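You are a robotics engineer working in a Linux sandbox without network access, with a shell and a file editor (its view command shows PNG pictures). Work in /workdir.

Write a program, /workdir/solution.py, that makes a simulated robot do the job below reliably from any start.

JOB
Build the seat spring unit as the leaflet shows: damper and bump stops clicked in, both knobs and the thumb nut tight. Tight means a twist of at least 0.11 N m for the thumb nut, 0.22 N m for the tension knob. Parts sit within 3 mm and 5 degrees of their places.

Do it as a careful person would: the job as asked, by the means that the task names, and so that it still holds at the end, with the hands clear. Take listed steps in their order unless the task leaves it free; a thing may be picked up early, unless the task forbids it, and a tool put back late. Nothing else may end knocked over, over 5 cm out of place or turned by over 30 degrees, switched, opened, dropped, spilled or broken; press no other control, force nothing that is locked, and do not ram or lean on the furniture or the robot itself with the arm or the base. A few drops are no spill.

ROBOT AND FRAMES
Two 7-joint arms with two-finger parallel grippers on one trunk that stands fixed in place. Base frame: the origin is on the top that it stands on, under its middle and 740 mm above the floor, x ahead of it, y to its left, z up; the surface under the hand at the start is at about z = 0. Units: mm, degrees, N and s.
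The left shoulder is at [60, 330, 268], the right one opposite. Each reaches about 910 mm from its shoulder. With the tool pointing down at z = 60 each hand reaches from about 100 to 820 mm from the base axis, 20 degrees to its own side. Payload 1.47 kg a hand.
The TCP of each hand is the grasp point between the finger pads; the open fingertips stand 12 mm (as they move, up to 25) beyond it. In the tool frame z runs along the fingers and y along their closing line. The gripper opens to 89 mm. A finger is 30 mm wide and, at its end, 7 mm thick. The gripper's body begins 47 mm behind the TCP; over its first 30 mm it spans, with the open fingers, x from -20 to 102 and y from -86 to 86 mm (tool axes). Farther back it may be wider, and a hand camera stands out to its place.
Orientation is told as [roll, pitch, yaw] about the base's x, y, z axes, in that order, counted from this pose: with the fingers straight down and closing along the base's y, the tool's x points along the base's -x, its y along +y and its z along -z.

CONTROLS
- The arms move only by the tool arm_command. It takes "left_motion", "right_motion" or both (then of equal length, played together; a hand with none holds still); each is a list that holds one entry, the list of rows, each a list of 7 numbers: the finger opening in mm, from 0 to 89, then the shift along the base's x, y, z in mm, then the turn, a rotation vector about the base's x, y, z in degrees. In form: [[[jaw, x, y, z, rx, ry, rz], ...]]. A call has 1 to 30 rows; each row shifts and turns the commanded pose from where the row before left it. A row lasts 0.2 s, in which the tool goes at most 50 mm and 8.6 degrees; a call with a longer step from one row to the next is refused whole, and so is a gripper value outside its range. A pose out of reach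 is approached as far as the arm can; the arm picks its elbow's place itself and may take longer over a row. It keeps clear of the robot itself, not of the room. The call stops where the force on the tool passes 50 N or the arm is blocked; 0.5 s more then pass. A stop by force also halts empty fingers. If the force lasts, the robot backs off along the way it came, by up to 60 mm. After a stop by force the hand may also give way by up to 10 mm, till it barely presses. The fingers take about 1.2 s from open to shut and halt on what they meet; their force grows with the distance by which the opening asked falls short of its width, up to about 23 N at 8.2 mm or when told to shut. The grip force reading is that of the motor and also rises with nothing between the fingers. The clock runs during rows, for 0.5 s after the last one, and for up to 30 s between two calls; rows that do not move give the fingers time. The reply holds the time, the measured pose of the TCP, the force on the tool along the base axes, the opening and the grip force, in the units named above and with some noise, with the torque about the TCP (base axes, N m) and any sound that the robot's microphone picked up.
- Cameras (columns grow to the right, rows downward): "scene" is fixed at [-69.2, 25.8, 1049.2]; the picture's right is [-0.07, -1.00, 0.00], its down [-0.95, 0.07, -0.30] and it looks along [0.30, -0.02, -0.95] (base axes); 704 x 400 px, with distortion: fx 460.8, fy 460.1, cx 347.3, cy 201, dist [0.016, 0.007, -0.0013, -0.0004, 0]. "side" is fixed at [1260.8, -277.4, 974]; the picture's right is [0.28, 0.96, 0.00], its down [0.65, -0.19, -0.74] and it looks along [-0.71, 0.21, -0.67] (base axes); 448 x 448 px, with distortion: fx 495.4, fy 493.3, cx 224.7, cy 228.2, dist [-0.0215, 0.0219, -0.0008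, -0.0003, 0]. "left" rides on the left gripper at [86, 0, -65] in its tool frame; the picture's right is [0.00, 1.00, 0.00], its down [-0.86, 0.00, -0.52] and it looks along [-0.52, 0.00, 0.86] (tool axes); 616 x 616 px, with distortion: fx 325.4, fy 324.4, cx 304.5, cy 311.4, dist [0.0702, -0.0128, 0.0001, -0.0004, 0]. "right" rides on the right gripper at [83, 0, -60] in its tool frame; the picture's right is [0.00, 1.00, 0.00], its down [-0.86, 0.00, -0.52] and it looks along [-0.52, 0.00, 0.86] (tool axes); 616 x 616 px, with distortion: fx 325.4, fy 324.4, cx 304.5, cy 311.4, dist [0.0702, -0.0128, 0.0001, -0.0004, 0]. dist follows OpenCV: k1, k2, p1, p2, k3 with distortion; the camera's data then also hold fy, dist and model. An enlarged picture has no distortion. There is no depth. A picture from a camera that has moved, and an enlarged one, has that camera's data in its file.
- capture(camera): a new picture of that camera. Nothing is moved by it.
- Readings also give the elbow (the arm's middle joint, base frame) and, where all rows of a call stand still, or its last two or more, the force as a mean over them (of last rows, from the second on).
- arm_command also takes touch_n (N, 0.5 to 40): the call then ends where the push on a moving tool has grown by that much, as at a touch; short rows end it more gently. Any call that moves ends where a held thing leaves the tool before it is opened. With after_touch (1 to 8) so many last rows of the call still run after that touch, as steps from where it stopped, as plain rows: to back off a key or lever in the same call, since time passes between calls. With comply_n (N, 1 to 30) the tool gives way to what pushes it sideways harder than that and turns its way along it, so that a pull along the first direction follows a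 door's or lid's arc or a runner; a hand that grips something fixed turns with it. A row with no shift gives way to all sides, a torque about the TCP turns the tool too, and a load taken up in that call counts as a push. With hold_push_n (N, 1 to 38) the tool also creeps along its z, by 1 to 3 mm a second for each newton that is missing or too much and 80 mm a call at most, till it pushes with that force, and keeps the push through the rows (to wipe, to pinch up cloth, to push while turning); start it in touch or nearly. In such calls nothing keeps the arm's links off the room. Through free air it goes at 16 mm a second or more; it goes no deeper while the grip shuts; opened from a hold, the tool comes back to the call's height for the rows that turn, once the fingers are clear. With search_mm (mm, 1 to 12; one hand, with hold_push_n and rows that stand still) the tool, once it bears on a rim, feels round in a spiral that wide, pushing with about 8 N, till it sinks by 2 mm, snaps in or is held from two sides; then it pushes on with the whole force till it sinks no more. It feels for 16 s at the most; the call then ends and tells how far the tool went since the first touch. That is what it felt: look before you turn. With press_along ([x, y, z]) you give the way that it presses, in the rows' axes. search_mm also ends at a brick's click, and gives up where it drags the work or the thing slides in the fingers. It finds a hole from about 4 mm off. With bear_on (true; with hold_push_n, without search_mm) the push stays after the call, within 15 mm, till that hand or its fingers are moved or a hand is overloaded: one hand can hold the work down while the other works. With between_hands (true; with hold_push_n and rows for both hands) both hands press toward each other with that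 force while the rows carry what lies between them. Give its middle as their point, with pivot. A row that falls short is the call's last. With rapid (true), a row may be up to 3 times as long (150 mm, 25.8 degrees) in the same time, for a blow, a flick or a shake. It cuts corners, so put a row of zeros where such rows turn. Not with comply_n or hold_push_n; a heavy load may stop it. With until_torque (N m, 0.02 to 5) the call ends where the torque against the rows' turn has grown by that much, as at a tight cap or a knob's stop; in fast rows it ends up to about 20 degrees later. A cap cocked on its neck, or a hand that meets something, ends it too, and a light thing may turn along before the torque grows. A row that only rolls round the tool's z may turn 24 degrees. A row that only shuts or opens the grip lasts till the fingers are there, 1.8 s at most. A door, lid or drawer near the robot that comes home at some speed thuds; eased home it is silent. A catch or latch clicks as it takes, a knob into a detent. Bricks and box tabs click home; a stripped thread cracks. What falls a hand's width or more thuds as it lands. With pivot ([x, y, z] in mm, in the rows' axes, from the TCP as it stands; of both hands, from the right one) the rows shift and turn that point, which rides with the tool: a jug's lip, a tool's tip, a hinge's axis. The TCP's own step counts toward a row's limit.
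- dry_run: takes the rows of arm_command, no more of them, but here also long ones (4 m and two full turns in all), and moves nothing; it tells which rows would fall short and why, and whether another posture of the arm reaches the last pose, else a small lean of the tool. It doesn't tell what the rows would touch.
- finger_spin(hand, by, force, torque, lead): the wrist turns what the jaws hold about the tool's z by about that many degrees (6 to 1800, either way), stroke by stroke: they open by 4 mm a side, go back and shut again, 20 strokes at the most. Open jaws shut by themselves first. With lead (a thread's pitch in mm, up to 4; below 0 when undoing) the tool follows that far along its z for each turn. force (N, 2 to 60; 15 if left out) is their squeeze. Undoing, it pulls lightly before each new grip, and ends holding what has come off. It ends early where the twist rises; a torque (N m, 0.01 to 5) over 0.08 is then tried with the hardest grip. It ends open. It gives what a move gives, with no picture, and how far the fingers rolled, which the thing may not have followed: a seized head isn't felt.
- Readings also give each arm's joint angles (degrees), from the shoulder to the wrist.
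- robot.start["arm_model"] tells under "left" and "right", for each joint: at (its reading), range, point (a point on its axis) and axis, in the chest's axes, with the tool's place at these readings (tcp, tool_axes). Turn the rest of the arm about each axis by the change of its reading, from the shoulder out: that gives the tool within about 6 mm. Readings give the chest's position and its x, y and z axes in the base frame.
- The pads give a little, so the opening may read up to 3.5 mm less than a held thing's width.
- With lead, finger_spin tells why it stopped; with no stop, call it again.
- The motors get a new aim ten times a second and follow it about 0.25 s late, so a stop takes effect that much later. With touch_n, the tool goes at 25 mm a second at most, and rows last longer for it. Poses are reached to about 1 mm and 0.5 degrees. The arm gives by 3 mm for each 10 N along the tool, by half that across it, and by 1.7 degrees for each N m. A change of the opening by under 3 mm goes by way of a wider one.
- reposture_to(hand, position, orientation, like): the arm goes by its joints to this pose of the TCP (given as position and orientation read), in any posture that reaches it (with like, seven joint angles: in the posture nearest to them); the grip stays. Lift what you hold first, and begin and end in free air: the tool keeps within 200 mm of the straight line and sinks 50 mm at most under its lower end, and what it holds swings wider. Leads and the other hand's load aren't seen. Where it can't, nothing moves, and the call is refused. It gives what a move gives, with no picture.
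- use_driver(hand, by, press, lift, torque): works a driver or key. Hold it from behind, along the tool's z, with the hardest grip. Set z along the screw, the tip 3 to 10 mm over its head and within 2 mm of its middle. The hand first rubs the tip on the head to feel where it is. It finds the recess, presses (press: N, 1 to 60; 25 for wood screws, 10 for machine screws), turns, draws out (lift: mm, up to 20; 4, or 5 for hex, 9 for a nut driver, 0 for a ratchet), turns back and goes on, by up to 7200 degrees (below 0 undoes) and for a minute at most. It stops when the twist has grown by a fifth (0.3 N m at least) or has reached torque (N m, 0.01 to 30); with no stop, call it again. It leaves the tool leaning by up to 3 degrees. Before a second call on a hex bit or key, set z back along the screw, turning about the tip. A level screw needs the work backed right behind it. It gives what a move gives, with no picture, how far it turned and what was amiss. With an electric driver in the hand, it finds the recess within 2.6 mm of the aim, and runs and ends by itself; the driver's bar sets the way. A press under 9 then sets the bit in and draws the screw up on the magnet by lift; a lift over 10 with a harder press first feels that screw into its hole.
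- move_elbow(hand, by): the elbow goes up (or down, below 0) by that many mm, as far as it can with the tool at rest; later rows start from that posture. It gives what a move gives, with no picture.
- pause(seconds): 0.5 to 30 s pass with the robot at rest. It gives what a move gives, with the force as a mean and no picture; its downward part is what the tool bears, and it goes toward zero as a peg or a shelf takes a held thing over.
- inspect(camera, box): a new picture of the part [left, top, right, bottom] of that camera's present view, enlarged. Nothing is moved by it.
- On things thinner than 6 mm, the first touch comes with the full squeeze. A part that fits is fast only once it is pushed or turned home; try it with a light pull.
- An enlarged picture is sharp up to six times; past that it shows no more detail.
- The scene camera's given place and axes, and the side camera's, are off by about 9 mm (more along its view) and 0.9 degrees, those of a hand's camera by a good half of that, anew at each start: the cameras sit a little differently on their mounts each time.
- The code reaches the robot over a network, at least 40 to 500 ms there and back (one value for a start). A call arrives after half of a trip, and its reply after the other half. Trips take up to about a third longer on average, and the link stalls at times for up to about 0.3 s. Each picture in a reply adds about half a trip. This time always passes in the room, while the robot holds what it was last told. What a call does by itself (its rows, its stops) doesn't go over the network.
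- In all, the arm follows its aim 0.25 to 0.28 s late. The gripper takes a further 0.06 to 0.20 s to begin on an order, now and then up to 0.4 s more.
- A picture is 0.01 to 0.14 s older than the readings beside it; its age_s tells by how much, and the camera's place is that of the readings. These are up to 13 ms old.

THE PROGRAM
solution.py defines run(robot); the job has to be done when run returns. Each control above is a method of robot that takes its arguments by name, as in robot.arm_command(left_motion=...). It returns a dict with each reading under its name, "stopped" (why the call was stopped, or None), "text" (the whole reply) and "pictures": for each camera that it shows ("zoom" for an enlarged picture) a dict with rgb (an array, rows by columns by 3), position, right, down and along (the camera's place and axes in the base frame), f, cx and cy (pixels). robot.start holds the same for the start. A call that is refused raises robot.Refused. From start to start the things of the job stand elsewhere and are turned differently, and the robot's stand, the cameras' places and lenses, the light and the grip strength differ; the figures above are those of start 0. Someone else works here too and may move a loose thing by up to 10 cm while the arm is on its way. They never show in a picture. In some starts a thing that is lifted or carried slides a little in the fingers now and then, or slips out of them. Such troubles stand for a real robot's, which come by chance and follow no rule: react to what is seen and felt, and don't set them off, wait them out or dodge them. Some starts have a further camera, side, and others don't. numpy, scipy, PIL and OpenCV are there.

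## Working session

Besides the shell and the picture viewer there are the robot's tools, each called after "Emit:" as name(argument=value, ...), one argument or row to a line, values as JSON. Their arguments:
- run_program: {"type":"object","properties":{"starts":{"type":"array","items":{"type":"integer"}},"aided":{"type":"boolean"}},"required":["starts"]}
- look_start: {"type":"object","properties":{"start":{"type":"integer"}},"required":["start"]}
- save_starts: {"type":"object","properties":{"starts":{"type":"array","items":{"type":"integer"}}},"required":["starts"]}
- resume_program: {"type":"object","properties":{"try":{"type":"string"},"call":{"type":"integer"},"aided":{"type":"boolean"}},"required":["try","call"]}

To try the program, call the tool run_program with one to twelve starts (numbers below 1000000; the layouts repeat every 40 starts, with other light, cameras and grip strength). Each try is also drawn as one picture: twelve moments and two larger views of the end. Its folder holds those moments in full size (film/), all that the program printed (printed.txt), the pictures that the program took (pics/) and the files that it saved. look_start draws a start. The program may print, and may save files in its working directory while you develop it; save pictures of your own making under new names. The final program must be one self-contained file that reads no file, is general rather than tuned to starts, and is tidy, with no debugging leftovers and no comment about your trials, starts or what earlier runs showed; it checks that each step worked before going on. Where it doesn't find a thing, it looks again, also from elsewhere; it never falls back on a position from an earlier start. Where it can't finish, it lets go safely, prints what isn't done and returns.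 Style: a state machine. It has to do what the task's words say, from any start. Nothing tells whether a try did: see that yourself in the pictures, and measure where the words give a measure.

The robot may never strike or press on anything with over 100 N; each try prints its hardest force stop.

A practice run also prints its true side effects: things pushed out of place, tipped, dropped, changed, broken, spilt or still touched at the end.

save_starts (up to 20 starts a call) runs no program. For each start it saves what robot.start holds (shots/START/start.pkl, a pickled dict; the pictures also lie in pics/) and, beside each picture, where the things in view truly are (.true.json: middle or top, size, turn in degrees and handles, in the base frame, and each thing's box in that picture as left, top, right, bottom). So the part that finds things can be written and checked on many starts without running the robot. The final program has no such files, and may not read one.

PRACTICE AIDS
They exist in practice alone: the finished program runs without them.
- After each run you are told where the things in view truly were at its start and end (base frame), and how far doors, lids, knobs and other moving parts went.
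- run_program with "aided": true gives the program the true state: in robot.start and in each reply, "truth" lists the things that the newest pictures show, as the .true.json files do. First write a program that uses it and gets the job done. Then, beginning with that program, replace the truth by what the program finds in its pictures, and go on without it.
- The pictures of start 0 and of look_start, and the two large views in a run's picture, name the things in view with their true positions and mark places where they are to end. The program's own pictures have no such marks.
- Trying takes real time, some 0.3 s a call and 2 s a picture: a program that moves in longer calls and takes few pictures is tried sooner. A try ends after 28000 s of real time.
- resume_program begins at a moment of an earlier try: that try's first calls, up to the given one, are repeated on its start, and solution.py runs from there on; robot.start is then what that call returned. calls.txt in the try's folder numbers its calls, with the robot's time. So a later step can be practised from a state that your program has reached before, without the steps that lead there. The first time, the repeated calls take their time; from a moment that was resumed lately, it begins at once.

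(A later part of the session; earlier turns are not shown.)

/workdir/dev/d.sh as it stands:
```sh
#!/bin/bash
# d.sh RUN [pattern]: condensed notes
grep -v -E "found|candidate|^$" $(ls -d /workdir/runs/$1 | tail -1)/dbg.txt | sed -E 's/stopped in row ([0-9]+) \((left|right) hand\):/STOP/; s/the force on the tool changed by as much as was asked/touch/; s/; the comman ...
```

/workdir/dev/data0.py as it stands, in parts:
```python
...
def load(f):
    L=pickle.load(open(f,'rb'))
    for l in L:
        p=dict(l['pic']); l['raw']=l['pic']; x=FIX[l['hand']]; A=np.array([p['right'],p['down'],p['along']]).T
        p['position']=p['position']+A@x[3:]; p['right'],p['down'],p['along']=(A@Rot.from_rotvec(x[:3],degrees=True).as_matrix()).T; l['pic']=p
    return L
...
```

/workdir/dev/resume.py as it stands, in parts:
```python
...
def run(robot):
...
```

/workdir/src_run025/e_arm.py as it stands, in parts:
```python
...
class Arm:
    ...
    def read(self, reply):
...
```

```bash
cd /workdir && cat src/h_job.py
```

```text
# ---------------------------------------------------------------- the job

PATIENCE = 40  # how many attempts one part gets


class Job:
    """The state machine. Each state is a method that gives the next state, or None at the end."""

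    def __init__(self, robot):
        self.things = [Thing("clamp", CLAMP, pose()), Thing("pole", POLE, pose())]
        self.arms = [Arm(robot, name, self.things) for name in HANDS]
        self.arms[0].other, self.arms[1].other = self.arms[::-1]
        self.base = self.part = self.plan = self.goal = None
        self.views, self.blanks, self.doubted, self.trail, self.attempts = [], [], [], None, 0

    def run(self):
        state = self.survey
        while state:
            try:
                state = state()
            except Exception as trouble:
                note("TROUBLE", state.__name__, str(trouble)[:150] if isinstance(trouble, Trouble) else _tb.format_exc()[-900:])
                print(f"{state.__name__}: {trouble}")
                self.attempts += 1
                if self.plan and not isinstance(trouble, Slipped):
                    self.plan.arm.poor_holds.append(self.plan.pinch.hold)
                if not self.base or self.attempts > PATIENCE:
                    state = self.finish
                elif isinstance(trouble, Declined) and state in (self.approach, self.carry):
                    state = self.adapt if self.plan.arm.load else self.choose
                else:
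                    state = self.recover

    # What is known

    def parts(self, kind):
        return [thing for thing in self.things if thing.kind is kind]

    def open_seats(self, kind):
        return [seat for seat in kind.seats if not any(part.home and part.seat == seat for part in self.parts(kind))]

    def next_kind(self):
        return next((kind for kind in LEAFLET_ORDER if self.open_seats(kind)), None)

    def others(self, thing):
        return [other for other in self.things if other is not thing]

    def height_over_seat(self):
        return self.part.pose[2, 3] - self.goal[2, 3]

    def best_viewpoint(self, point, distance, screens):
        """The arm that sees the point best from about this far, and its pose and posture for that; or None."""
        viewpoints = [(arm, arm.viewpoint(point, distance, screens)) for arm in self.arms]
        found = [(arm, *viewpoint) for arm, viewpoint in viewpoints if viewpoint]
        return min(found, key=lambda entry: entry[3] + entry[0].parked)[:3] if found else None

    def close_up(self, arm, part, margin=40):
        return arm.look() if part.kind is BRACKET else arm.look(part.middle, 2 * part.shape.radius + margin)

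    def two_sides(self, part):
        """Close views of a part from two sides, as far as they can be had."""
        core, screens = apply(part.pose, part.kind.core), self.others(part)
        viewpoint = self.best_viewpoint(core, 300 if part.kind is BRACKET else 250, screens)
        if not viewpoint:
            return []
        arm, tool, joints = viewpoint
        arm.grip(WIDE)
        arm.swing(tool, joints)
        views = [self.close_up(arm, part, 90)]
        viewpoint = arm.viewpoint(core, 250, screens, bearing(-tool[:, 0]) + 120)
        if viewpoint:
            arm.swing(*viewpoint[:2])
            views.append(self.close_up(arm, part, 90))
        return views

    # States: getting to know the table

    def survey(self):
        for arm in self.arms:
            arm.lift(max(0, 380 - arm.pose[2, 3]))
        for azimuths in ((-45, -10), (25, 60)):
            for arm, azimuth in itertools.product(self.arms, azimuths):
                arm.swing(arm.around(azimuth, 470, 390, 15))
                self.views.append(arm.look())
            place = find_base(self.views)
            if place is not None:
                break
        else:
            raise Trouble("the base is nowhere to be seen")
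        for arm in self.arms:
            place = calibrate(arm, self.views, place)
        self.base = Thing("base", BASE, place)
        self.things.append(self.base)
        self.spot_leaflet()
        return self.calibrate_cameras

    def spot_leaflet(self):
        place = find_leaflet(self.views, self.base.pose)
        if place is not None:
            self.things[:] = [thing for thing in self.things if thing.shape is not LEAFLET]
            self.things.append(Thing("leaflet", LEAFLET, place))
        note("leaflet", None if place is None else (apply(place, 96.5 * X), bearing(place[:, 0])))

    def calibrate_cameras(self):
        for arm in self.arms[::-1]:
            for yaw, along in zip((45, 135, 225, 315), 2 * POSTS):
                point = apply(self.base.pose, [along, 0, 30])
                viewpoint = arm.viewpoint(point, 290, self.others(self.base), bearing(self.base.pose[:, 0]) + yaw)
                if viewpoint:
                    arm.swing(*viewpoint[:2])
                    self.views.append(arm.look())
            self.base.pose = calibrate(arm, self.views, self.base.pose)
        self.spot_leaflet()
        return self.take_stock

    def take_stock(self):
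        """Looks round, first where a lost part has been, until all the parts are found."""
        passes = [] if self.trail is None else [(self.trail, 140, 0.65), (self.trail, 320, 0.55)]
        for centres, reach, least in passes + [(self.base.middle[None], 480, 0.4), (self.base.middle[None], 750, 0.25)]:
            self.scan(centres, reach)
            self.forget_moved()
            self.spot_things(least)
            missing = [kind for kind in LEAFLET_ORDER if len(self.parts(kind)) < len(kind.seats)]
            note("missing", [kind.name for kind in missing], len(self.views))
            if not missing or reach > 300 and self.trail is not None and self.next_kind() not in missing:
                break
        if self.trail is None:
            middles = [thing.middle[:2] for thing in self.things if thing.kind or thing.shape in (BASE, RACK, REST)]
            for arm in self.arms:
                arm.ground = cv2.convexHull(np.float32(middles))[:, 0].astype(float)
        return self.choose

    def forget_moved(self):
        """Forgets the loose things that the views do not show where they were, and follows those pushed a little."""
        for thing in [thing for thing in self.things if thing.name in FURNITURE or thing.kind and thing.seat is None]:
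            colour, others = thing.kind.colour if thing.kind else FURNITURE[thing.name][1], self.others(thing)
            views = showing(self.views, np.r_[thing.middle[:2], thing.top], others)
            views = [view for view in views if view.worth(thing.middle) > 0.5]
            share = overlap(views, thing.shape, thing.pose, colour, others) if views else 1
            if share < 0.2:
                note("forgot", thing.name, thing.middle)
                self.things[:] = others
            elif share < 0.7:
                place = slid(views[0], thing.shape, thing.pose, others, 25)[0]
                if overlap(views, thing.shape, place, colour, others) > share + 0.15:
                    note("followed", thing.name, thing.middle, (place - thing.pose)[:3, 3])
                    thing.pose, thing.sure = place, False

    def scan(self, centres, reach):
        """Takes views of what has not yet been seen well of the table, so far round the centres."""
        points = np.c_[GRID[::25, ::25].reshape(-1, 2), np.full(GRID[::25, ::25, 0].size, 30)]
        if self.trail is not None:
            nooks = list(itertools.product((-150, -100, -50, 0, 50, 100, 150), (-62, -38, 38, 62), (25,)))
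            points = np.r_[points, apply(self.base.pose, nooks)]
        points = points[(flat_distance(points[:, None], centres).min(1) < reach) & (points[:, 0] > 20)]
        points = points[clearance(self.things, points[:, None], np.zeros(1)) > 10]
        while True:
            for view in self.views:
                points = points[~(view.sees(points, self.things) & (view.worth(points) > 0.5))]
            points = points[np.array([not off_table(self.views, point, self.things) for point in points], bool)]
            if not len(points):
                return
            near = np.linalg.norm(points - points[:, None], axis=2) < 200
            group = points[near[near.sum(1).argmax()]]
            aim = min(group, key=lambda point: np.linalg.norm(point - group.mean(0)))
            viewpoint = self.best_viewpoint(aim, 360, self.things)
            points = points[np.linalg.norm(points - aim, axis=1) > (60 if viewpoint else 110)]
            if viewpoint:
                arm, tool, joints = viewpoint
                arm.swing(tool, joints)
                self.views.append(arm.look())

    def spot_things(self, least):
        """Adds to the things those missing ones that the views show, the plainest first."""
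        for item in ("rack", BRACKET, "rest", SPRING, CUP, DAMPER, BUFFER, KNOB, STOP, NUT, BUSH):
            found = []
            if item in FURNITURE and all(thing.name != item for thing in self.things):
                found = find_furniture(self.views, item, *FURNITURE[item], self.things)
            elif item not in FURNITURE and len(self.parts(item)) < len(item.seats):
                blanks = [place for kind, place in self.blanks if kind is item]
                count = len(item.seats) - len(self.parts(item))
                found = find_parts(self.views, item, count, self.things, blanks, least, self.trail is not None)
            note("found" if self.trail is None else "again", [(thing.name, thing.middle, round(thing.tilt)) for thing in found]) if found else None
            self.things += found

    def look_over(self):
        """Finds out how a part lies, from two sides."""
        part = self.part
        core, views = apply(part.pose, part.kind.core), self.two_sides(part)
        place, score = examine_closely(views, part, self.others(part))
        if score < 0.5:
            note("look_over failed", score)
            self.blanks.append((part.kind, core))
            self.attempts += 2
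            if score > 0.3:
                part.pose = place
                return self.nudge
            if not self.views:
                return self.search
            self.things.remove(part)
            self.views += views
            return self.take_stock
        note("look_over", part.name, apply(place, part.shape.middle), round(angle_between(place[:3, 2], Z)), round(bearing(place[:3, 2])), score)
        part.pose, part.sure = place, True
        return self.choose

    def search(self):
        """Forgets where the part was, and all the old views."""
        if self.part:
            first = (self.plan.pick.tool if self.plan else self.part.pose)[:3, 3]
            self.trail = np.linspace(first, self.part.middle, 6)
            self.things[:] = self.others(self.part)
        self.views, self.plan, self.part = [], None, None
        self.attempts += 1
        for arm in self.arms:
            arm.grip(WIDE)
        return self.take_stock if self.attempts < PATIENCE else self.finish

    # States: one part

    def choose(self):
        """Picks the next part in the leaflet's order, and the way to handle it."""
        kind = self.next_kind()
        parts = [part for part in self.parts(kind) if not part.home] if kind else []
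        self.plan = self.part = None
        self.attempts += 1
        if not kind or self.attempts > PATIENCE:
            return self.finish
        if not parts:
            print(f"a {kind.name} is missing")
            self.trail, self.blanks = self.base.middle[None], []
            self.attempts += 8
            return self.search
        begun = [part for part in parts if part.seat is not None]
        doubtful = [part for part in parts if not part.sure]
        if begun:
            plans = [(plan_regrip(self.arms, begun[0]), begun[0])]
        elif doubtful:
            self.part = doubtful[0]
            return self.look_over
        else:
            plans = [(make_plan(self.arms, part, self.base, self.open_seats(kind)), part) for part in parts]
        plans = [pair for pair in plans if pair[0]]
        if not plans:
            print(f"no way to take the {kind.name}")
            self.part = (begun or parts)[0]
            self.attempts += 2
            return self.make_room
        plan, self.part = min(plans, key=lambda pair: pair[0].cost + 4 * (pair[0].seat is None))
        if plan.cost > 32 and not begun and self.attempts > 7 and self.attempts % 3:
            return self.make_room
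        self.plan = plan
        return self.approach

    def approach(self):
        """Hovers over the part and makes sure that it is still there."""
        plan, part, arm = self.plan, self.part, self.plan.arm
        part.pose, self.goal, self.views = plan.pick.tool @ plan.pinch.before, plan.place.tool @ plan.pinch.hold, []
        note("plan", part.name, arm.name, plan.seat, round(plan.cost, 1), "lean", round(angle_between(plan.pinch.hold[:3, 2], -Z)), "drop", plan.place.drop, "roll", plan.pinch.roll)
        arm.grip(plan.pinch.opening)
        arm.swing(shifted(plan.pick.tool, plan.pick.rise * Z), plan.pick.joints)
        if part.seat is not None:
            return self.pick
        view, things = self.close_up(arm, part), self.others(part)
        spread = [4, 4, 0, 0, 0, 10 * (part.tilt > 10 or part.kind in (KNOB, BRACKET))]
        if part.kind is BRACKET and part.pose[2, 3] > 1:
            spread = [3, 3, 2, 3, 3, 2]
        place, score = judged([view], part.kind, slid(view, part.shape, part.pose, things, 10)[0], things, spread)
        note("seen", place[:3, 3], place[:3, 3] - part.pose[:3, 3], round(angle_between(place[:3, 2], Z)), round(score, 2))
        if score < 0.68 and all(np.linalg.norm(part.middle - doubted) > 5 for doubted in self.doubted):
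            self.doubted.append(part.middle)
            return self.look_over if score > 0.45 else self.search
        if score < 0.5:
            return self.pick  # it has been looked for and found in the same place
        part.pose = place
        plan.pick = pick_station(arm, part, plan.pinch, place[None])
        return self.pick if plan.pick else self.choose

    def pick(self):
        plan, part, arm = self.plan, self.part, self.plan.arm
        arm.glide(shifted(plan.pick.tool, min(plan.pick.rise, 55) * Z))
        if arm.glide(plan.pick.tool, touch_n=6):
            arm.aim = plan.pick.tool
            arm.settle((1, 1, 1))
        elif arm.pose[2, 3] > plan.pick.tool[2, 3] + plan.pinch.slack:
            raise Trouble(f"the fingers met something on the way to the {part.name}")
        if part.seat is not None and part.kind in THREADS:
            return self.tighten
        arm.grip(0)
        note("gripped", arm.width, arm.force)
        if abs(arm.width - plan.pinch.width + 1) > 3.5:
            raise Trouble(f"the fingers did not close on the {part.name} as they should")
        miss = apply(inverse(arm.pose), plan.pick.tool[:3, 3])
        arm.load, arm.hold, arm.clicked = part, shifted(plan.pinch.hold, miss * [1, 0, 1]), False
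        part.pose = arm.pose @ arm.hold
        if part.seat is not None:
            part.seat, part.fast = None, part.kind in CLICKING and arm.feels_hold()
            if part.kind is BRACKET:
                arm.lift(5, touch_n=12)  # off the springs, it turns into line with the fingers
            return self.release if part.fast else self.insert
        if not arm.lift(plan.pick.rise):
            raise Trouble(f"the {part.name} is stuck")
        return self.carry

    def carry(self):
        """Takes the part to just above its place, and measures there how it sits in the fingers."""
        plan, part, arm = self.plan, self.part, self.plan.arm
        arm.swing(shifted(plan.place.tool, plan.place.rise * Z), plan.place.joints)
        self.goal = plan.place.tool @ plan.pinch.hold
        view = self.close_up(arm, part, 40)
        hold, support = find_hold(view, part.kind, arm.hold)
        note("held", (hold - arm.hold)[:3, 3], turn_between(arm.hold, hold), round(support, 2), arm.width)
        if support > 0.4:
            arm.hold, part.pose = hold, arm.pose @ hold
        if support < 0.65 and plan.seat is not None and len(self.doubted) < 3:
            print(f"it is not clear how the {part.name} sits in the fingers")
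            self.doubted.append(part.middle)
            plan.seat = None
            return self.adapt
        if np.linalg.norm(turn_between(arm.hold, plan.pinch.hold)) > 8:
            return self.adapt
        return self.set_down if plan.seat is None else self.line_up

    def adapt(self):
        """Finds a new way to the seat, or else to the table, for the part as it now sits in the fingers."""
        plan, part, arm = self.plan, self.part, self.plan.arm
        pinch = Pinch(arm.hold, plan.pinch.width, 0)
        place = plan.seat is not None and seat_station(arm, part, pinch, on_seat(part.kind, self.base, plan.seat))
        if not place:
            plan.seat, place = None, table_station(arm, part, pinch, landings(arm, part, [arm]))
        note("adapt", plan.seat, place and place.cost)
        self.attempts += 1
        if self.attempts > PATIENCE:
            return self.finish
        plan.pinch, plan.place = pinch, place or plan.pick
        return self.carry

    def set_down(self):
        arm = self.plan.arm
        self.goal = shifted(self.goal, max(-underside(self.part.kind, self.goal), 0) * Z)
        arm.glide(shifted(self.goal, 12 * Z) @ inverse(arm.hold))
        arm.lift(-13, 2, touch_n=3)
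        self.part.pose = shifted(arm.pose @ arm.hold, -self.height_over_seat() * Z)
        self.part.sure = False
        if self.part.tilt > 60:
            arm.poor_holds.append(self.plan.pinch.hold)
        self.let_go()
        return self.choose

    def let_go(self):
        plan, arm = self.plan, self.plan.arm
        arm.load = None
        arm.grip(plan.pinch.opening)
        arm.lift(plan.place.tool[2, 3] + plan.place.rise - arm.pose[2, 3])

    def line_up(self):
        """Brings the part to just above its hole, post or rod."""
        plan, part, arm = self.plan, self.part, self.plan.arm
        place = refit_base(arm.look(), self.base.pose, assembly(self.things), self.things)
        change = place @ inverse(self.base.pose)
        note("base", place[:3, 3] - self.base.pose[:3, 3], turn_between(self.base.pose, place)[2].round(2))
        if abs(place - self.base.pose).max() > 4 or abs(turn_between(self.base.pose, place)[2]) > 2:
            for thing in assembly(self.things):
                thing.pose = change @ thing.pose
            return self.adapt
        self.goal = change @ self.goal
        over = shifted(self.goal, (part.kind.entry + 6 - self.goal[2, 3]) * Z) @ inverse(arm.hold)
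        if arm.pose[2, 3] > over[2, 3] + 35:
            arm.glide(shifted(over, 25 * Z))
        if not arm.glide(over, touch_n=9):
            raise Trouble(f"the {part.name} met something")
        arm.settle()
        note("over", (part.pose - self.goal)[:3, 3], turn_between(self.goal, part.pose))
        return self.insert

    def lower(self, end):
        """Lowers the part till it is so high over its seat or gets no further."""
        arm = self.plan.arm
        for _ in range(5):
            before = self.height_over_seat()
            arm.lift(end - before - 1, 3 if before - end < 45 else 40, touch_n=9)
            note("down", (self.part.pose - self.goal)[:3, 3], arm.force, bool(arm.stopped), arm.clicked)
            if not end + 1 <= self.height_over_seat() <= before - 0.7:
                break

    def insert(self):
        """Lowers the part into or over its counterpart, feeling for the way in where it bears on the rim."""
        plan, part, arm = self.plan, self.part, self.plan.arm
        kind = part.kind
        end = THREADS[kind][2] if kind in THREADS else plan.place.drop
        self.lower(end)
        at_catch = kind in CLICKING and (arm.clicked or part.pose[2, 3] < kind.entry - 4)
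        if self.height_over_seat() > end + (6 if kind is BRACKET else 2.5) and not at_catch:
            arm.play(arm.still(2), hold_push_n=10, search_mm=4, press_along=[0, 0, -1])
            arm.aim = arm.pose
            note("searched", (part.pose - self.goal)[:3, 3], arm.force, arm.stopped, arm.clicked)
            self.lower(end)
        if part.pose[2, 3] > kind.entry - 2.5:
            raise Trouble(f"the {part.name} does not go in")
        return self.click if kind in CLICKING else self.release

    def click(self):
        """Pushes the part home; where no click is heard, a light pull tells whether it is fast."""
        part, arm = self.part, self.plan.arm
        if not arm.clicked:
            arm.lift(-self.height_over_seat() - 8, 2, touch_n=19)
            note("pushed", (part.pose - self.goal)[:3, 3], arm.force, bool(arm.stopped), arm.clicked)
        part.fast = arm.clicked or arm.feels_hold()
        if not part.fast:
            print(f"the {part.name} has not clicked in")
            arm.poor_holds.append(self.plan.pinch.hold)
            arm.lift(-4, 1, touch_n=4)
        return self.release

    def release(self):
        self.let_go()
        self.part.seat = self.plan.seat
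        self.part.pose = shifted(self.goal, THREADS[self.part.kind][2] * Z) if self.part.kind in THREADS else self.goal
        return self.check

    def check(self):
        """Looks whether the part sits where it should; where that is not plain, from two more sides."""
        part, kind = self.part, self.part.kind
        views, least = [self.close_up(self.plan.arm, part)], 0.65 if kind.colour == "white" else 0.5
        place, score = examine_seated(views, part, self.others(part))
        note("check", place[:3, 3] - part.pose[:3, 3], round(score, 2))
        if score < least + 0.12:
            place, score = examine_seated(views + self.two_sides(part), part, self.others(part))
            note("check again", place[:3, 3] - part.pose[:3, 3], round(score, 2))
        if score < least:
            print(f"the {kind.name} is not in its place")
            return self.search
        as_expected = abs((place - part.pose)[2, 3]) < (4.5 if kind in (SPRING, KNOB) else 3)
        part.pose = shifted(place, (part.pose - place)[:3, 3] * [1, 1, as_expected])
        part.home = part.pose[2, 3] < kind.height + 3 and (part.fast or kind not in (*CLICKING, *THREADS))
        if kind is BRACKET:
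            askew = wrap(bearing(place[:, 0]) - bearing(self.base.pose[:, 0]), 180)
            note("askew", askew)
            part.pose, part.home = part.pose @ pose(turn=-askew * Z), part.home and abs(askew) < 1.3
        if kind is BUSH and not part.home and self.attempts % 3 == 0:
            self.parts(BRACKET)[0].home = False  # where that is askew, the bush bears on the rim of its hole
            return self.choose
        if part.home:
            self.attempts, self.blanks, self.doubted = 0, [], []
            for arm in self.arms:
                arm.poor_holds.clear()
        return self.choose

    def tighten(self):
        """Screws the knob or the nut down until the twist shows that it is tight."""
        plan, part, arm = self.plan, self.part, self.plan.arm
        pitch, tight, _ = THREADS[part.kind]
        start = arm.pose[2, 3]
        for _ in range(6):
            arm.call("finger_spin", hand=arm.name, by=1800, torque=tight + 0.13, lead=pitch)
            note("spin", (arm.pose - plan.pick.tool)[:3, 3], arm.text.split("chest axes")[1][55:].replace("\n", " | "))
            if "stopped:" in arm.text:
                break
        part.fast = "rose to the torque" in arm.text
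        part.pose = shifted(part.pose, max(arm.pose[2, 3] - start, part.kind.height - part.pose[2, 3]) * Z)
        arm.aim, arm.jaw = arm.pose, arm.width
        self.let_go()
        part.pose = part.pose @ pose(turn=bearing((inverse(part.pose) @ arm.pose @ plan.pinch.hold)[:, 0]) * Z)
        return self.check

    # States: when something went wrong, and at the end

    def make_room(self):
        """Sets a loose part down elsewhere that stands too close to the one which cannot be taken."""
        part, points = self.part, placed(self.part.pose[None], self.part.shape.spheres)
        loose = [thing for thing in self.others(part) if thing.kind and thing.seat is None]
        gaps = {thing: clearance([thing], points, np.zeros(1), 100)[0] - 0.7 * thing.top for thing in loose}
        for thing in sorted((thing for thing in loose if gaps[thing] < 20), key=gaps.get):
            note("make_room", part.name, thing.name, round(gaps[thing]), thing.sure)
            if not thing.sure:
                self.part = thing
                return self.look_over
            self.plan = plan_relay(self.arms, thing, self.base, thing.kind.seats)
            if self.plan:
                self.part, part.sure = thing, False
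                return self.approach
        return self.nudge

    def nudge(self):
        """Pushes a part that cannot be taken, or not be made out, to where it has more room."""
        plan = self.plan = plan_nudge(self.arms, self.part) if self.part.seat is None else None
        note("nudge", self.part.name, self.part.middle, plan and (plan.arm.name, round(plan.cost, 1), (plan.place.tool - plan.pick.tool)[:3, 3]))
        if plan:
            arm, push = plan.arm, (plan.place.tool - plan.pick.tool)[:3, 3]
            arm.poor_holds.append(plan.pinch.hold)
            arm.grip(0)
            arm.swing(shifted(plan.pick.tool, plan.pick.rise * Z), plan.pick.joints)
            arm.glide(shifted(plan.pick.tool, min(plan.pick.rise, self.part.top - plan.pick.tool[2, 3] + 35) * Z))
            if arm.glide(plan.pick.tool, touch_n=5):
                arm.glide(plan.place.tool, touch_n=8)
                arm.glide(shifted(arm.aim, -4 * unit(push)))
            arm.lift(plan.pick.tool[2, 3] + plan.pick.rise - arm.pose[2, 3])
            self.part.pose = shifted(self.part.pose, push)
        return self.search

    def recover(self):
        """Backs the hand out; goes on with the part if it is still in the fingers, or else looks for it."""
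        if not self.plan:
            return self.search
        plan, arm = self.plan, self.plan.arm
        arm.aim = arm.pose
        if not arm.load:
            arm.grip(min(max(arm.width + GAP, plan.pinch.opening), WIDE))
        if not arm.parked:
            hover = plan.place.tool[2, 3] + plan.place.rise if arm.load else 150
            arm.lift(max(hover - arm.pose[2, 3], 0))
        if arm.load and arm.distrust(plan.pinch.hold) > 8:
            plan.seat = None
            return self.adapt
        if arm.load:
            return self.carry
        if plan.seat is not None and np.linalg.norm((self.part.pose - self.goal)[:2, 3]) < 12:
            return self.release  # it may have fallen into its place
        return self.search

    def finish(self):
        """Puts back what a hand still holds, takes the arms away and tells what is not done."""
        for arm in self.arms:
            try:
                if arm.load:
                    arm.swing(shifted(self.plan.pick.tool, self.plan.pick.rise * Z), self.plan.pick.joints)
                    arm.glide(self.plan.pick.tool, touch_n=4)
                    arm.load = None
                    arm.grip(self.plan.pinch.opening)
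                    arm.lift(self.plan.pick.rise)
                arm.park()
            except Trouble as trouble:
                print(trouble)
        for kind in LEAFLET_ORDER:
            if self.open_seats(kind):
                print(f"not done: {len(self.open_seats(kind))} x {kind.name}")


def run(robot):
    Job(robot).run()
```

```bash
cd /workdir && cat dev/resume.py; cat dev/resume.txt; cat dev/dbg.py; cat dev/inject.py; cat dev/skip.py; cat dev/build.sh
```

```text
# ---- development: go on from a snapshot of an earlier try (dev/resume.txt: RUN CALL STATE)
import pickle as _pk, glob as _gl
def run(robot):
    _n, _c, _st = open('/workdir/dev/resume.txt').read().split()
    d = sorted(_gl.glob(f'/workdir/runs/{_n}'))[-1]; log = _pk.load(open(d + '/log.pkl', 'rb')); snaps = _pk.load(open(d + '/snap.pkl', 'rb'))
    S = [s for s in snaps if s['call'] <= int(_c)][-1]
    now = robot.start; first = log[0][2]
    for p in first['pictures'].values(): p['rgb'] = np.zeros((616, 616, 3), np.uint8)
    robot.start = first; J = Job(robot)
    K = {k.name: k for k in LEAFLET_ORDER}; SH = dict(base=BASE, leaflet=LEAFLET, rack=RACK, rest=REST); del J.things[4:]
    for n, p, seat, home, sure, fast in S['things'][4:]: J.things.append(Thing(n, K[n].shape if n in K else SH[n], p, K.get(n), seat, fast, home, sure))
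    J.base = [t for t in J.things if t.name == 'base'][0]; J.part = None if S['part'] is None else J.things[S['part']]
    r = [r for _, _, r in log[:int(_c) + 1] if 'left_position' in r][-1]
    S0 = [s for s in snaps if s['state'] == 'choose'][0]
    for a, (m, w, h, j, p, l) in zip(J.arms, S['arms']):
        a.mount, a.white, a.hold, a.jaw, a.parked = m, w, h, j, p; a.read(r); a.aim = a.pose; a.keep_out = a.outline()
        a.ground = cv2.convexHull(np.float32([t[1][:2, 3] for t in S0['things'][4:] if t[0] != 'leaflet']))[:, 0].astype(float)
    J.survey = getattr(J, _st); J.run()
022_start131 83 choose

def note(*a):
    clock = next((r['clock'] for _, _, r in REC.log[::-1] if 'clock' in r), 0)
    with open('dbg.txt', 'a') as f:
        print(f"[{len(REC.log)-1} {clock:.0f}s]", *[round(float(x), 2) if isinstance(x, (float, np.floating)) else x for x in a], file=f)


SNAPS = []
def _snap(job, name):
    SNAPS.append(dict(call=len(REC.log) - 1, state=name, part=job.things.index(job.part) if job.part in job.things else None,
        things=[(t.name, t.pose.copy(), t.seat, t.home, t.sure, t.fast) for t in job.things], goal=job.goal, views=[v.call for v in job.views],
        arms=[(a.mount.copy(), np.array(a.white), a.hold, a.jaw, a.parked, a.load is not None) for a in job.arms]))
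    if len(SNAPS) % 5 == 0 or name in ('finish', 'recover'): _pk.dump(SNAPS, open('snap.pkl', 'wb'))
def _wrap(name):
    f = getattr(Job, name)
    def g(self):
        _snap(self, name); return f(self)
    g.__name__ = name; setattr(Job, name, g)
for _n in 'take_stock look_over search choose approach pick carry adapt set_down line_up insert click release check tighten make_room nudge recover finish'.split(): _wrap(_n)
_vi = View.__init__
def _view_init(self, *a):
    _vi(self, *a); self.call = len(REC.log) - 1
View.__init__ = _view_init


def _capped(name):
    f = getattr(Job, name)
    def g(self):
        if _tm.process_time() > CPU_CAP or REC.log[-1][2].get('clock', 0) > CLOCK_CAP:
            note('DEV CAP'); return self.finish
        return f(self)
    g.__name__ = name; setattr(Job, name, g)
CPU_CAP, CLOCK_CAP = 900, 3000
for _n in ('take_stock', 'choose'): _capped(_n)
_read = Arm.read
def _read_force(self, reply):
    _read(self, reply); self.force = np.array(reply[f"{self.name}_ft_force"])
Arm.read = _read_force


import random as _rd
_hop, _DROPPED = Arm.hop, set()
_RNG = _rd.Random()
def _dropping_hop(self, tool, joints):
    name = self.load and self.load.name
    far = np.linalg.norm((tool - self.pose)[:2, 3]) if name else 0
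    key = (name, sum(t.home for t in self.things))
    if far > 60 and key not in _DROPPED:
        _DROPPED.add(key)
        if _RNG.random() < DROP_CHANCE * (0.3 if name == 'bracket' else 1):
            share = _RNG.choice([_RNG.random(), _RNG.random(), 1.0])
            a, b = self.joints, joints
            at = lambda s: self.chain.forward((a + min(s, 1) * (b - a))[None])[0][0]
            _hop(self, at(share), a + share * (b - a))
            step = (at(share + min(70 / far, 0.4)) - at(share))[:3, 3] / 2
            load, self.load = self.load, None
            self.play([[float(self.jaw), *(step / 2).tolist(), 0, 0, 0], [float(self.width + 14), *step.tolist(), 0, 0, 0], [float(self.width + 14), *(step / 2).tolist(), 0, 0, 0]] + [[float(self.width + 14)] + [0] * 6] * 3)
            self.aim, self.jaw = self.pose, self.width
            load.pose = self.pose @ self.hold
            note('INJECTED DROP', name, load.middle, round(share, 2))
            raise Slipped('dropped on purpose')
    _hop(self, tool, joints)
Arm.hop = _dropping_hop
DROP_CHANCE = 0.3


def _skip(self):
    self.part.fast = self.part.home = True; self.attempts = 0
    self.plan.arm.lift(self.plan.pick.rise)
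    return self.choose
_skip.__name__ = 'tighten'
Job.tighten = _skip
#!/bin/bash
# build.sh [extra dev files]: with arguments adds the recorder; without, strips the note() lines
cd /workdir
if [ $# = 0 ]; then cat src/*.py | grep -v -E '^ *note\(' > solution.py; else cat src/*.py "$@" dev/rec.py > solution.py; fi
python -m py_compile solution.py
```

```bash
cd /workdir && bash dev/d.sh 026_start118 170 | awk -F'[[ ]' '$2>=225 && $2<=345' | head -70; grep -n "DROP_CHANCE" solution.py | head
```

```text
[226 471s] held [-1.5 0. -0.3] [-0.1 -0.8 -0.] 0.93 44.2
[227 471s] base support 0.97
[227 471s] base [0. -0.2 0.] -0.12
[230 475s] over [-0.7 -0.4 116.4] [0. -0.1 -0.1]
[231 481s] down [0.5 0.6 0.9] [0.9 0.2 -2.] False False
[234 484s] check [1.1 0.3 -0.3] 0.96
[234 484s] plan spring left -100 0.8 lean 0 drop 0 roll 0.0
[236 487s] seen [328.5 167.1 -0.] [0. -0.3 -0.] 0 0.95
[241 496s] gripped 43.6 [-0.2 0.2 0.5]
[246 503s] held [-0.1 -0.3 -0.] [0.2 -0.1 -0.] 0.91 43.6
[247 503s] base support 0.91
[247 503s] base [0.3 0.4 0.] 0.0
[248 504s] over [0.7 0.2 116.3] [0.1 0.1 -0.]
[249 510s] down [-0.1 1.1 0.2] [-1.2 0.2 1.8] False False
[252 514s] check [0.1 1.1 0.3] 0.95
[257 521s] look_over bracket [193.9 72.3 18.5] 17 -165 0.87
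[257 521s] plan bracket left 0 6.8 lean 0 drop 0 roll 0.0
[260 529s] seen [197.4 73.4 7.5] [-0. 0.2 0.5] 18 0.9
[264 536s] gripped 17.9 [0. 0.7 -0.3]
[269 541s] held [-4.6 0.3 0.8] [-1.3 -3.3 -4.7] 0.86 17.9
[270 541s] base support 0.93
[270 541s] base [-0.1 0.5 -0.] -0.05
[272 548s] over [-0.2 0.1 39.1] [0.1 0.2 0.2]
[273 551s] down [0.3 0.6 14.7] [0.2 -2. -2.4] True False
[274 553s] down [-0.4 0.7 14.5] [0.8 -2.8 -1.9] True False
[275 564s] searched [0.3 -0.8 1.2] [0.7 0.3 -3.9] STOP it sank and bears again, or is held from two sides
[276 566s] down [0.5 -1.1 1.1] [-0.8 3.1 0.9] False False
[279 569s] check [-0.2 -1.1 0.1] 0.9
[279 569s] plan guide bush left -100 2.0 lean 0 drop 0 roll 0.0
[284 575s] seen [451.4 10.9 0.] [-0.3 -0.1 0.] 0 0.91
[288 582s] gripped 29.7 [0.3 -0.6 0.7]
[292 587s] held [-0.1 0. -0.] [-0.5 -0.2 0.] 0.94 29.7
[293 587s] base support 0.95
[293 587s] base [0.1 0.5 0.] 0.14
[296 591s] over [0.5 -0.6 54.] [-0.1 -0.2 -0.]
[297 594s] down [0.3 -0.7 13.8] [0.8 0.9 0.2] True False
[298 596s] down [0.3 -0.6 13.8] [0.4 -0.6 0.5] True False
[299 602s] searched [-0.1 0.4 13.6] [-0.3 -0.1 0.3] STOP it sank and bears again, or is held from two sides
[300 604s] down [-0. 0.4 13.6] [1. 0. 0.7] True False
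[303 606s] check [0.3 -0.1 14.7] 0.88
[303 606s] plan guide bush left -100 2.0 lean 0 drop 0 roll 0.0
[309 616s] gripped 29.6 [0.2 -0.3 0.9]
[310 618s] down [0.2 -0.9 14.5] [-0.8 -0.2 -0.2] True False
[311 635s] searched [-0.9 -0.4 14.2] [3.1 3.5 10.] None False
[312 636s] down [-0.8 -0.3 14.2] [1. 0.4 0.1] True False
[315 639s] check [0.6 -0.6 13.8] 0.8
[315 639s] plan guide bush left -100 2.0 lean 0 drop 0 roll 0.0
[319 647s] gripped 28.8 [0. 0.2 0.5]
[320 649s] down [-0.2 -0.1 13.8] [0. 0.2 -0.5] True False
[321 655s] searched [-0.2 0.5 13.9] [-0.3 0.3 1.1] STOP it sank and bears again, or is held from two sides
[322 656s] down [-0.1 0.3 13.9] [-0.5 -0.5 0.5] True False
[325 659s] check [0.3 -0.3 14.8] 0.88
[325 659s] plan guide bush left -100 2.0 lean 0 drop 0 roll 0.0
[331 669s] gripped 28.9 [0.6 0.2 1.1]
[332 671s] down [0.2 -0.9 14.6] [-0.4 -0.9 0.7] True False
[333 678s] searched [-0.5 -0.4 14.6] [-0.7 -0.6 0.6] STOP it sank and bears again, or is held from two sides
[334 679s] down [-0.5 -0.4 14.6] [-0.1 -0.6 0.3] True False
[337 682s] check [0.3 -0.5 14.4] 0.86
[337 682s] plan guide bush left -100 2.0 lean 0 drop 0 roll 0.0
[342 691s] gripped 28.9 [-0.5 0.2 0.1]
[343 693s] down [0.4 -0.6 14.4] [-0.1 -0.3 0.7] True False
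[344 699s] searched [0.2 0.1 14.5] [-0.7 -0.3 1.1] STOP it sank and bears again, or is held from two sides
[345 701s] down [0.2 0.1 14.5] [0.5 -0.7 1.4] True False
2496:        if _RNG.random() < DROP_CHANCE * (0.3 if name == 'bracket' else 1):
2510:DROP_CHANCE = 0.3
```

```bash
cd /workdir && python - <<'E'
s=open('dev/resume.py').read()
if 'SimpleNamespace' not in s:
    s=s.replace("    J.survey = getattr(J, _st); J.run()","    if _st == 'check':\n        import types; J.plan = types.SimpleNamespace(arm=[a for a in J.arms if not a.parked][0])\n    J.survey = getattr(J, _st); J.run()")
    open('dev/resume.py','w').write(s)
E
echo "026_start118 278 check" > dev/resume.txt
python - <<'E'
import pickle
S=pickle.load(open('/workdir/runs/026_start118/snap.pkl','rb'))
for s in S:
    if 270<=s['call']<=281: print(s['call'],s['state'],[a[4] for a in s['arms']])
E
sed -n 275,283p runs/026_start118/calls.txt | cut -c1-150
bash dev/build.sh dev/resume.py dev/dbg.py dev/skip.py
```

```text
272 insert [False, True]
276 release [False, True]
278 check [False, True]
279 choose [False, True]
279 approach [False, True]
275 564.4 s arm_command
276 565.5 s arm_command
277 567.4 s arm_command
278 568.7 s arm_command
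279 568.8 s capture
280 571.4 s arm_command
281 572.4 s reposture_to
282 573.9 s reposture_to
283 574.9 s reposture_to
```

Emit:
resume_program(
  try="026_start118",
  call=278,
  aided=true,
)

```text
start 118: the program ran to its end; ended at 968 s after 188 calls; force stops 0; side effects: none; picture: runs/027_start118/film.png
truly, at the start (base frame, mm): spring unit base middle [350.0, -67.0, 64.0], turned 89.0 degrees; seat bracket middle [194.0, 72.0, 19.0], turned -75.0 degrees; rubber buffer middle [217.0, -504.0, 6.0], turned -83.0 degrees; spring cup middle [397.0, 278.0, 10.0], turned 101.0 degrees; coil spring middle [469.0, 113.0, 36.0], turned 122.0 degrees; guide bush middle [451.0, 11.0, 14.0], turned 45.0 degrees; spring cup middle [383.0, 399.0, 10.0], turned -48.0 degrees; coil spring middle [328.0, 167.0, 36.0], turned 110.0 degrees; guide bush middle [610.0, -369.0, 14.0], turned 78.0 degrees; damper middle [438.0, -392.0, 55.0], turned -101.0 degrees; thumb nut middle [463.0, -92.0, 9.0], turned -87.0 degrees; bump stop middle [309.0, -332.0, 24.0], turned 127.0 degrees; tension knob middle [166.0, -184.0, 12.0], turned -127.0 degrees; bump stop middle [187.0, -406.0, 24.0], turned -34.0 degrees; tension knob middle [221.0, -302.0, 12.0], turned 11.0 degrees; leaflet middle [636.0, -50.0, 133.0], turned -89.0 degrees
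truly, at the end (base frame, mm): spring unit base middle [350.0, -67.0, 64.0], turned 89.0 degrees; seat bracket middle [350.0, -68.0, 101.0], turned -91.0 degrees; rubber buffer middle [350.0, -67.0, 100.0], turned -24.0 degrees; spring cup middle [348.0, -166.0, 22.0], turned 94.0 degrees; coil spring middle [353.0, 33.0, 53.0], turned -179.0 degrees; guide bush middle [348.0, -168.0, 94.0], turned -31.0 degrees; spring cup middle [352.0, 33.0, 22.0], turned -20.0 degrees; coil spring middle [348.0, -166.0, 53.0], turned -176.0 degrees; guide bush middle [352.0, 32.0, 94.0], turned -34.0 degrees; damper middle [350.0, -67.0, 67.0], turned -57.0 degrees; thumb nut middle [350.0, -67.0, 122.0], turned -134.0 degrees; bump stop middle [349.0, -115.0, 27.0], turned 141.0 degrees; tension knob middle [352.0, 33.0, 128.0], turned 119.0 degrees; bump stop middle [351.0, -19.0, 27.0], turned 165.0 degrees; tension knob middle [348.0, -167.0, 128.0], turned -61.0 degrees
no way to take the guide bush
calls 189 real 640 cpu 229 MB 279 began 19:47:43
```

```bash
cd /workdir && bash dev/d.sh 027_start118 170 | head -70
```

```text
[1 569s] check [-0.2 -1.1 0.1] 0.89
[1 569s] askew 2.48
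[1 569s] plan bracket left 0 0.8 lean 0 drop 0 roll 0.0
[9 585s] gripped 48.3 [-0.8 0.5 1.8]
[11 587s] down [-0.6 -0. 0.2] [-0.9 1.6 2.6] False False
[14 590s] check [-0.2 -1.5 0.2] 0.69
[14 590s] askew 0.38
[14 590s] plan guide bush left -100 2.0 lean 0 drop 0 roll 0.0
[19 626s] seen [451.8 11.1 0.] [0.2 0.1 0.] 0 0.91
[24 634s] gripped 29.6 [0.2 -0.7 0.1]
[28 639s] held [-0.1 -0.1 -0.9] [-0.2 -0.3 0.] 0.95 29.6
[29 639s] base support 0.91
[29 639s] base [0. 0.2 -0.] -0.15
[30 641s] over [0.3 0.2 53.1] [0. 0.2 -0.2]
[31 644s] down [0.4 -1.2 0.8] [-0.3 0.3 2.] False False
[34 647s] check [-0.1 -0.8 0.7] 0.91
[34 647s] plan guide bush left None 18.3 lean 52 drop 0 roll 0.0
[36 679s] seen [609.8 -369.3 0.] [-0.2 -0.3 0.] 0 0.98
[36 679s] nudge guide bush [609.8 -369.3 14.] ('right', np.float64(0.9), array([-26.6, 21.2, 0.]))
[50 737s] again [('guide bush', array([589.2, -351.6, 14.]), 0)]
[50 737s] missing [] 1
[54 744s] look_over guide bush [589.7 -352.3 14.] 0 -65 0.94
[54 744s] plan guide bush right 100 3.9 lean 16 drop 0 roll 0.0
[58 760s] seen [590.2 -352.7 -0.] [0.5 -0.5 -0.] 0 0.95
[61 767s] gripped 30.1 [0. 0.3 -0.2]
[66 774s] held [-0. -0. 0.1] [-0.1 -0.1 0.] 0.92 30.1
[67 774s] base support 0.89
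[67 774s] base [0.4 -0.5 -0.] -0.14
[68 776s] over [-0.3 0.1 53.1] [0. -0. 0.1]
[69 779s] down [-0.9 -0. 0.3] [-1.3 1.2 3.6] False False
[72 783s] check [-0.4 0.3 0.4] 0.92
[72 783s] plan tension knob left 100 4.1 lean 24 drop 0 roll 0.0
[80 801s] seen [166.5 -184. 0.] [0.7 -0.1 -0.] 0 0.8
[85 810s] gripped 38.9 [-0.1 0.7 0.6]
[90 816s] held [0.1 -0.2 -0.4] [0.2 0.4 -0.] 0.82 38.9
[91 816s] base support 1.0
[91 816s] base [0.3 0. -0.] 0.04
[92 818s] over [-0.4 -0.2 25.2] [-0.3 0. -0.2]
[93 820s] down [-0.1 -0.1 9.1] [2. -0.5 -0.1] False False
[96 823s] check [0.1 0.9 -1.3] 0.83
[96 823s] plan tension knob left 100 1.6 lean 0 drop 0 roll 0.0
[102 831s] plan tension knob right -100 4.8 lean 16 drop 0 roll 0.0
[108 842s] seen [221.9 -302.7 -0.] [1.1 -0.3 -0.] 0 0.82
[113 851s] gripped 38.8 [-0.4 0.8 1.1]
[118 857s] held [-0.1 -0. -0.5] [0. 0.7 -0.2] 0.92 38.8
[119 857s] base support 0.87
[119 857s] base [0.1 1. -0.] -0.08
[120 859s] over [-0.2 -0.7 24.7] [-0.1 0.1 0.2]
[121 861s] down [0.5 -0.2 18.6] [0.2 -1.9 0.9] True False
[122 862s] down [-0.1 -0.8 17.7] [0. -0.6 0.1] True False
[123 864s] down [0. -1.4 9.1] [-0.2 -0.6 -1.5] True False
[126 866s] check [0.2 -0.2 -1.2] 0.9
[126 866s] plan tension knob right -100 1.6 lean 0 drop 0 roll 0.0
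[132 875s] plan rubber buffer right 0 3.7 lean 0 drop 0 roll 0.0
[138 886s] seen [217. -504.4 -0.] [-0.3 0.8 -0.] 0 0.98
[142 894s] gripped 28.0 [-0.8 0.3 0.2]
[148 903s] held [0. -0.1 -0.6] [-0.2 0.1 -0.] 0.96 28.0
[149 903s] base support 1.0
[149 903s] base [0. 0.8 0.] -0.09
[152 907s] over [-0.2 -0.5 34.5] [0.1 -0.2 0.1]
[153 910s] down [0.3 0. 0.3] [-0.2 0.2 0.6] False False
[156 913s] check [0.1 -0.1 0.1] 0.93
[162 923s] look_over thumb nut [462.8 -92.2 8.5] 0 75 0.92
[162 923s] plan thumb nut right 0 1.5 lean 0 drop 0 roll 0.0
[165 934s] seen [463.1 -91.9 0.] [0.3 0.3 -0.] 0 0.91
[169 941s] gripped 27.4 [-0.5 0.5 -0.1]
[174 947s] held [-0.1 -0. -0.1] [-0.1 -0.2 0.] 0.91 27.4
[175 947s] base support 0.96
[175 947s] base [-0.1 -0.1 -0.] -0.16
[178 951s] over [0.5 0.1 22.3] [0.1 0. 0.3]
```

```bash
cd /workdir && bash dev/build.sh dev/dbg.py dev/skip.py dev/inject.py
```

```text
(no output)
```

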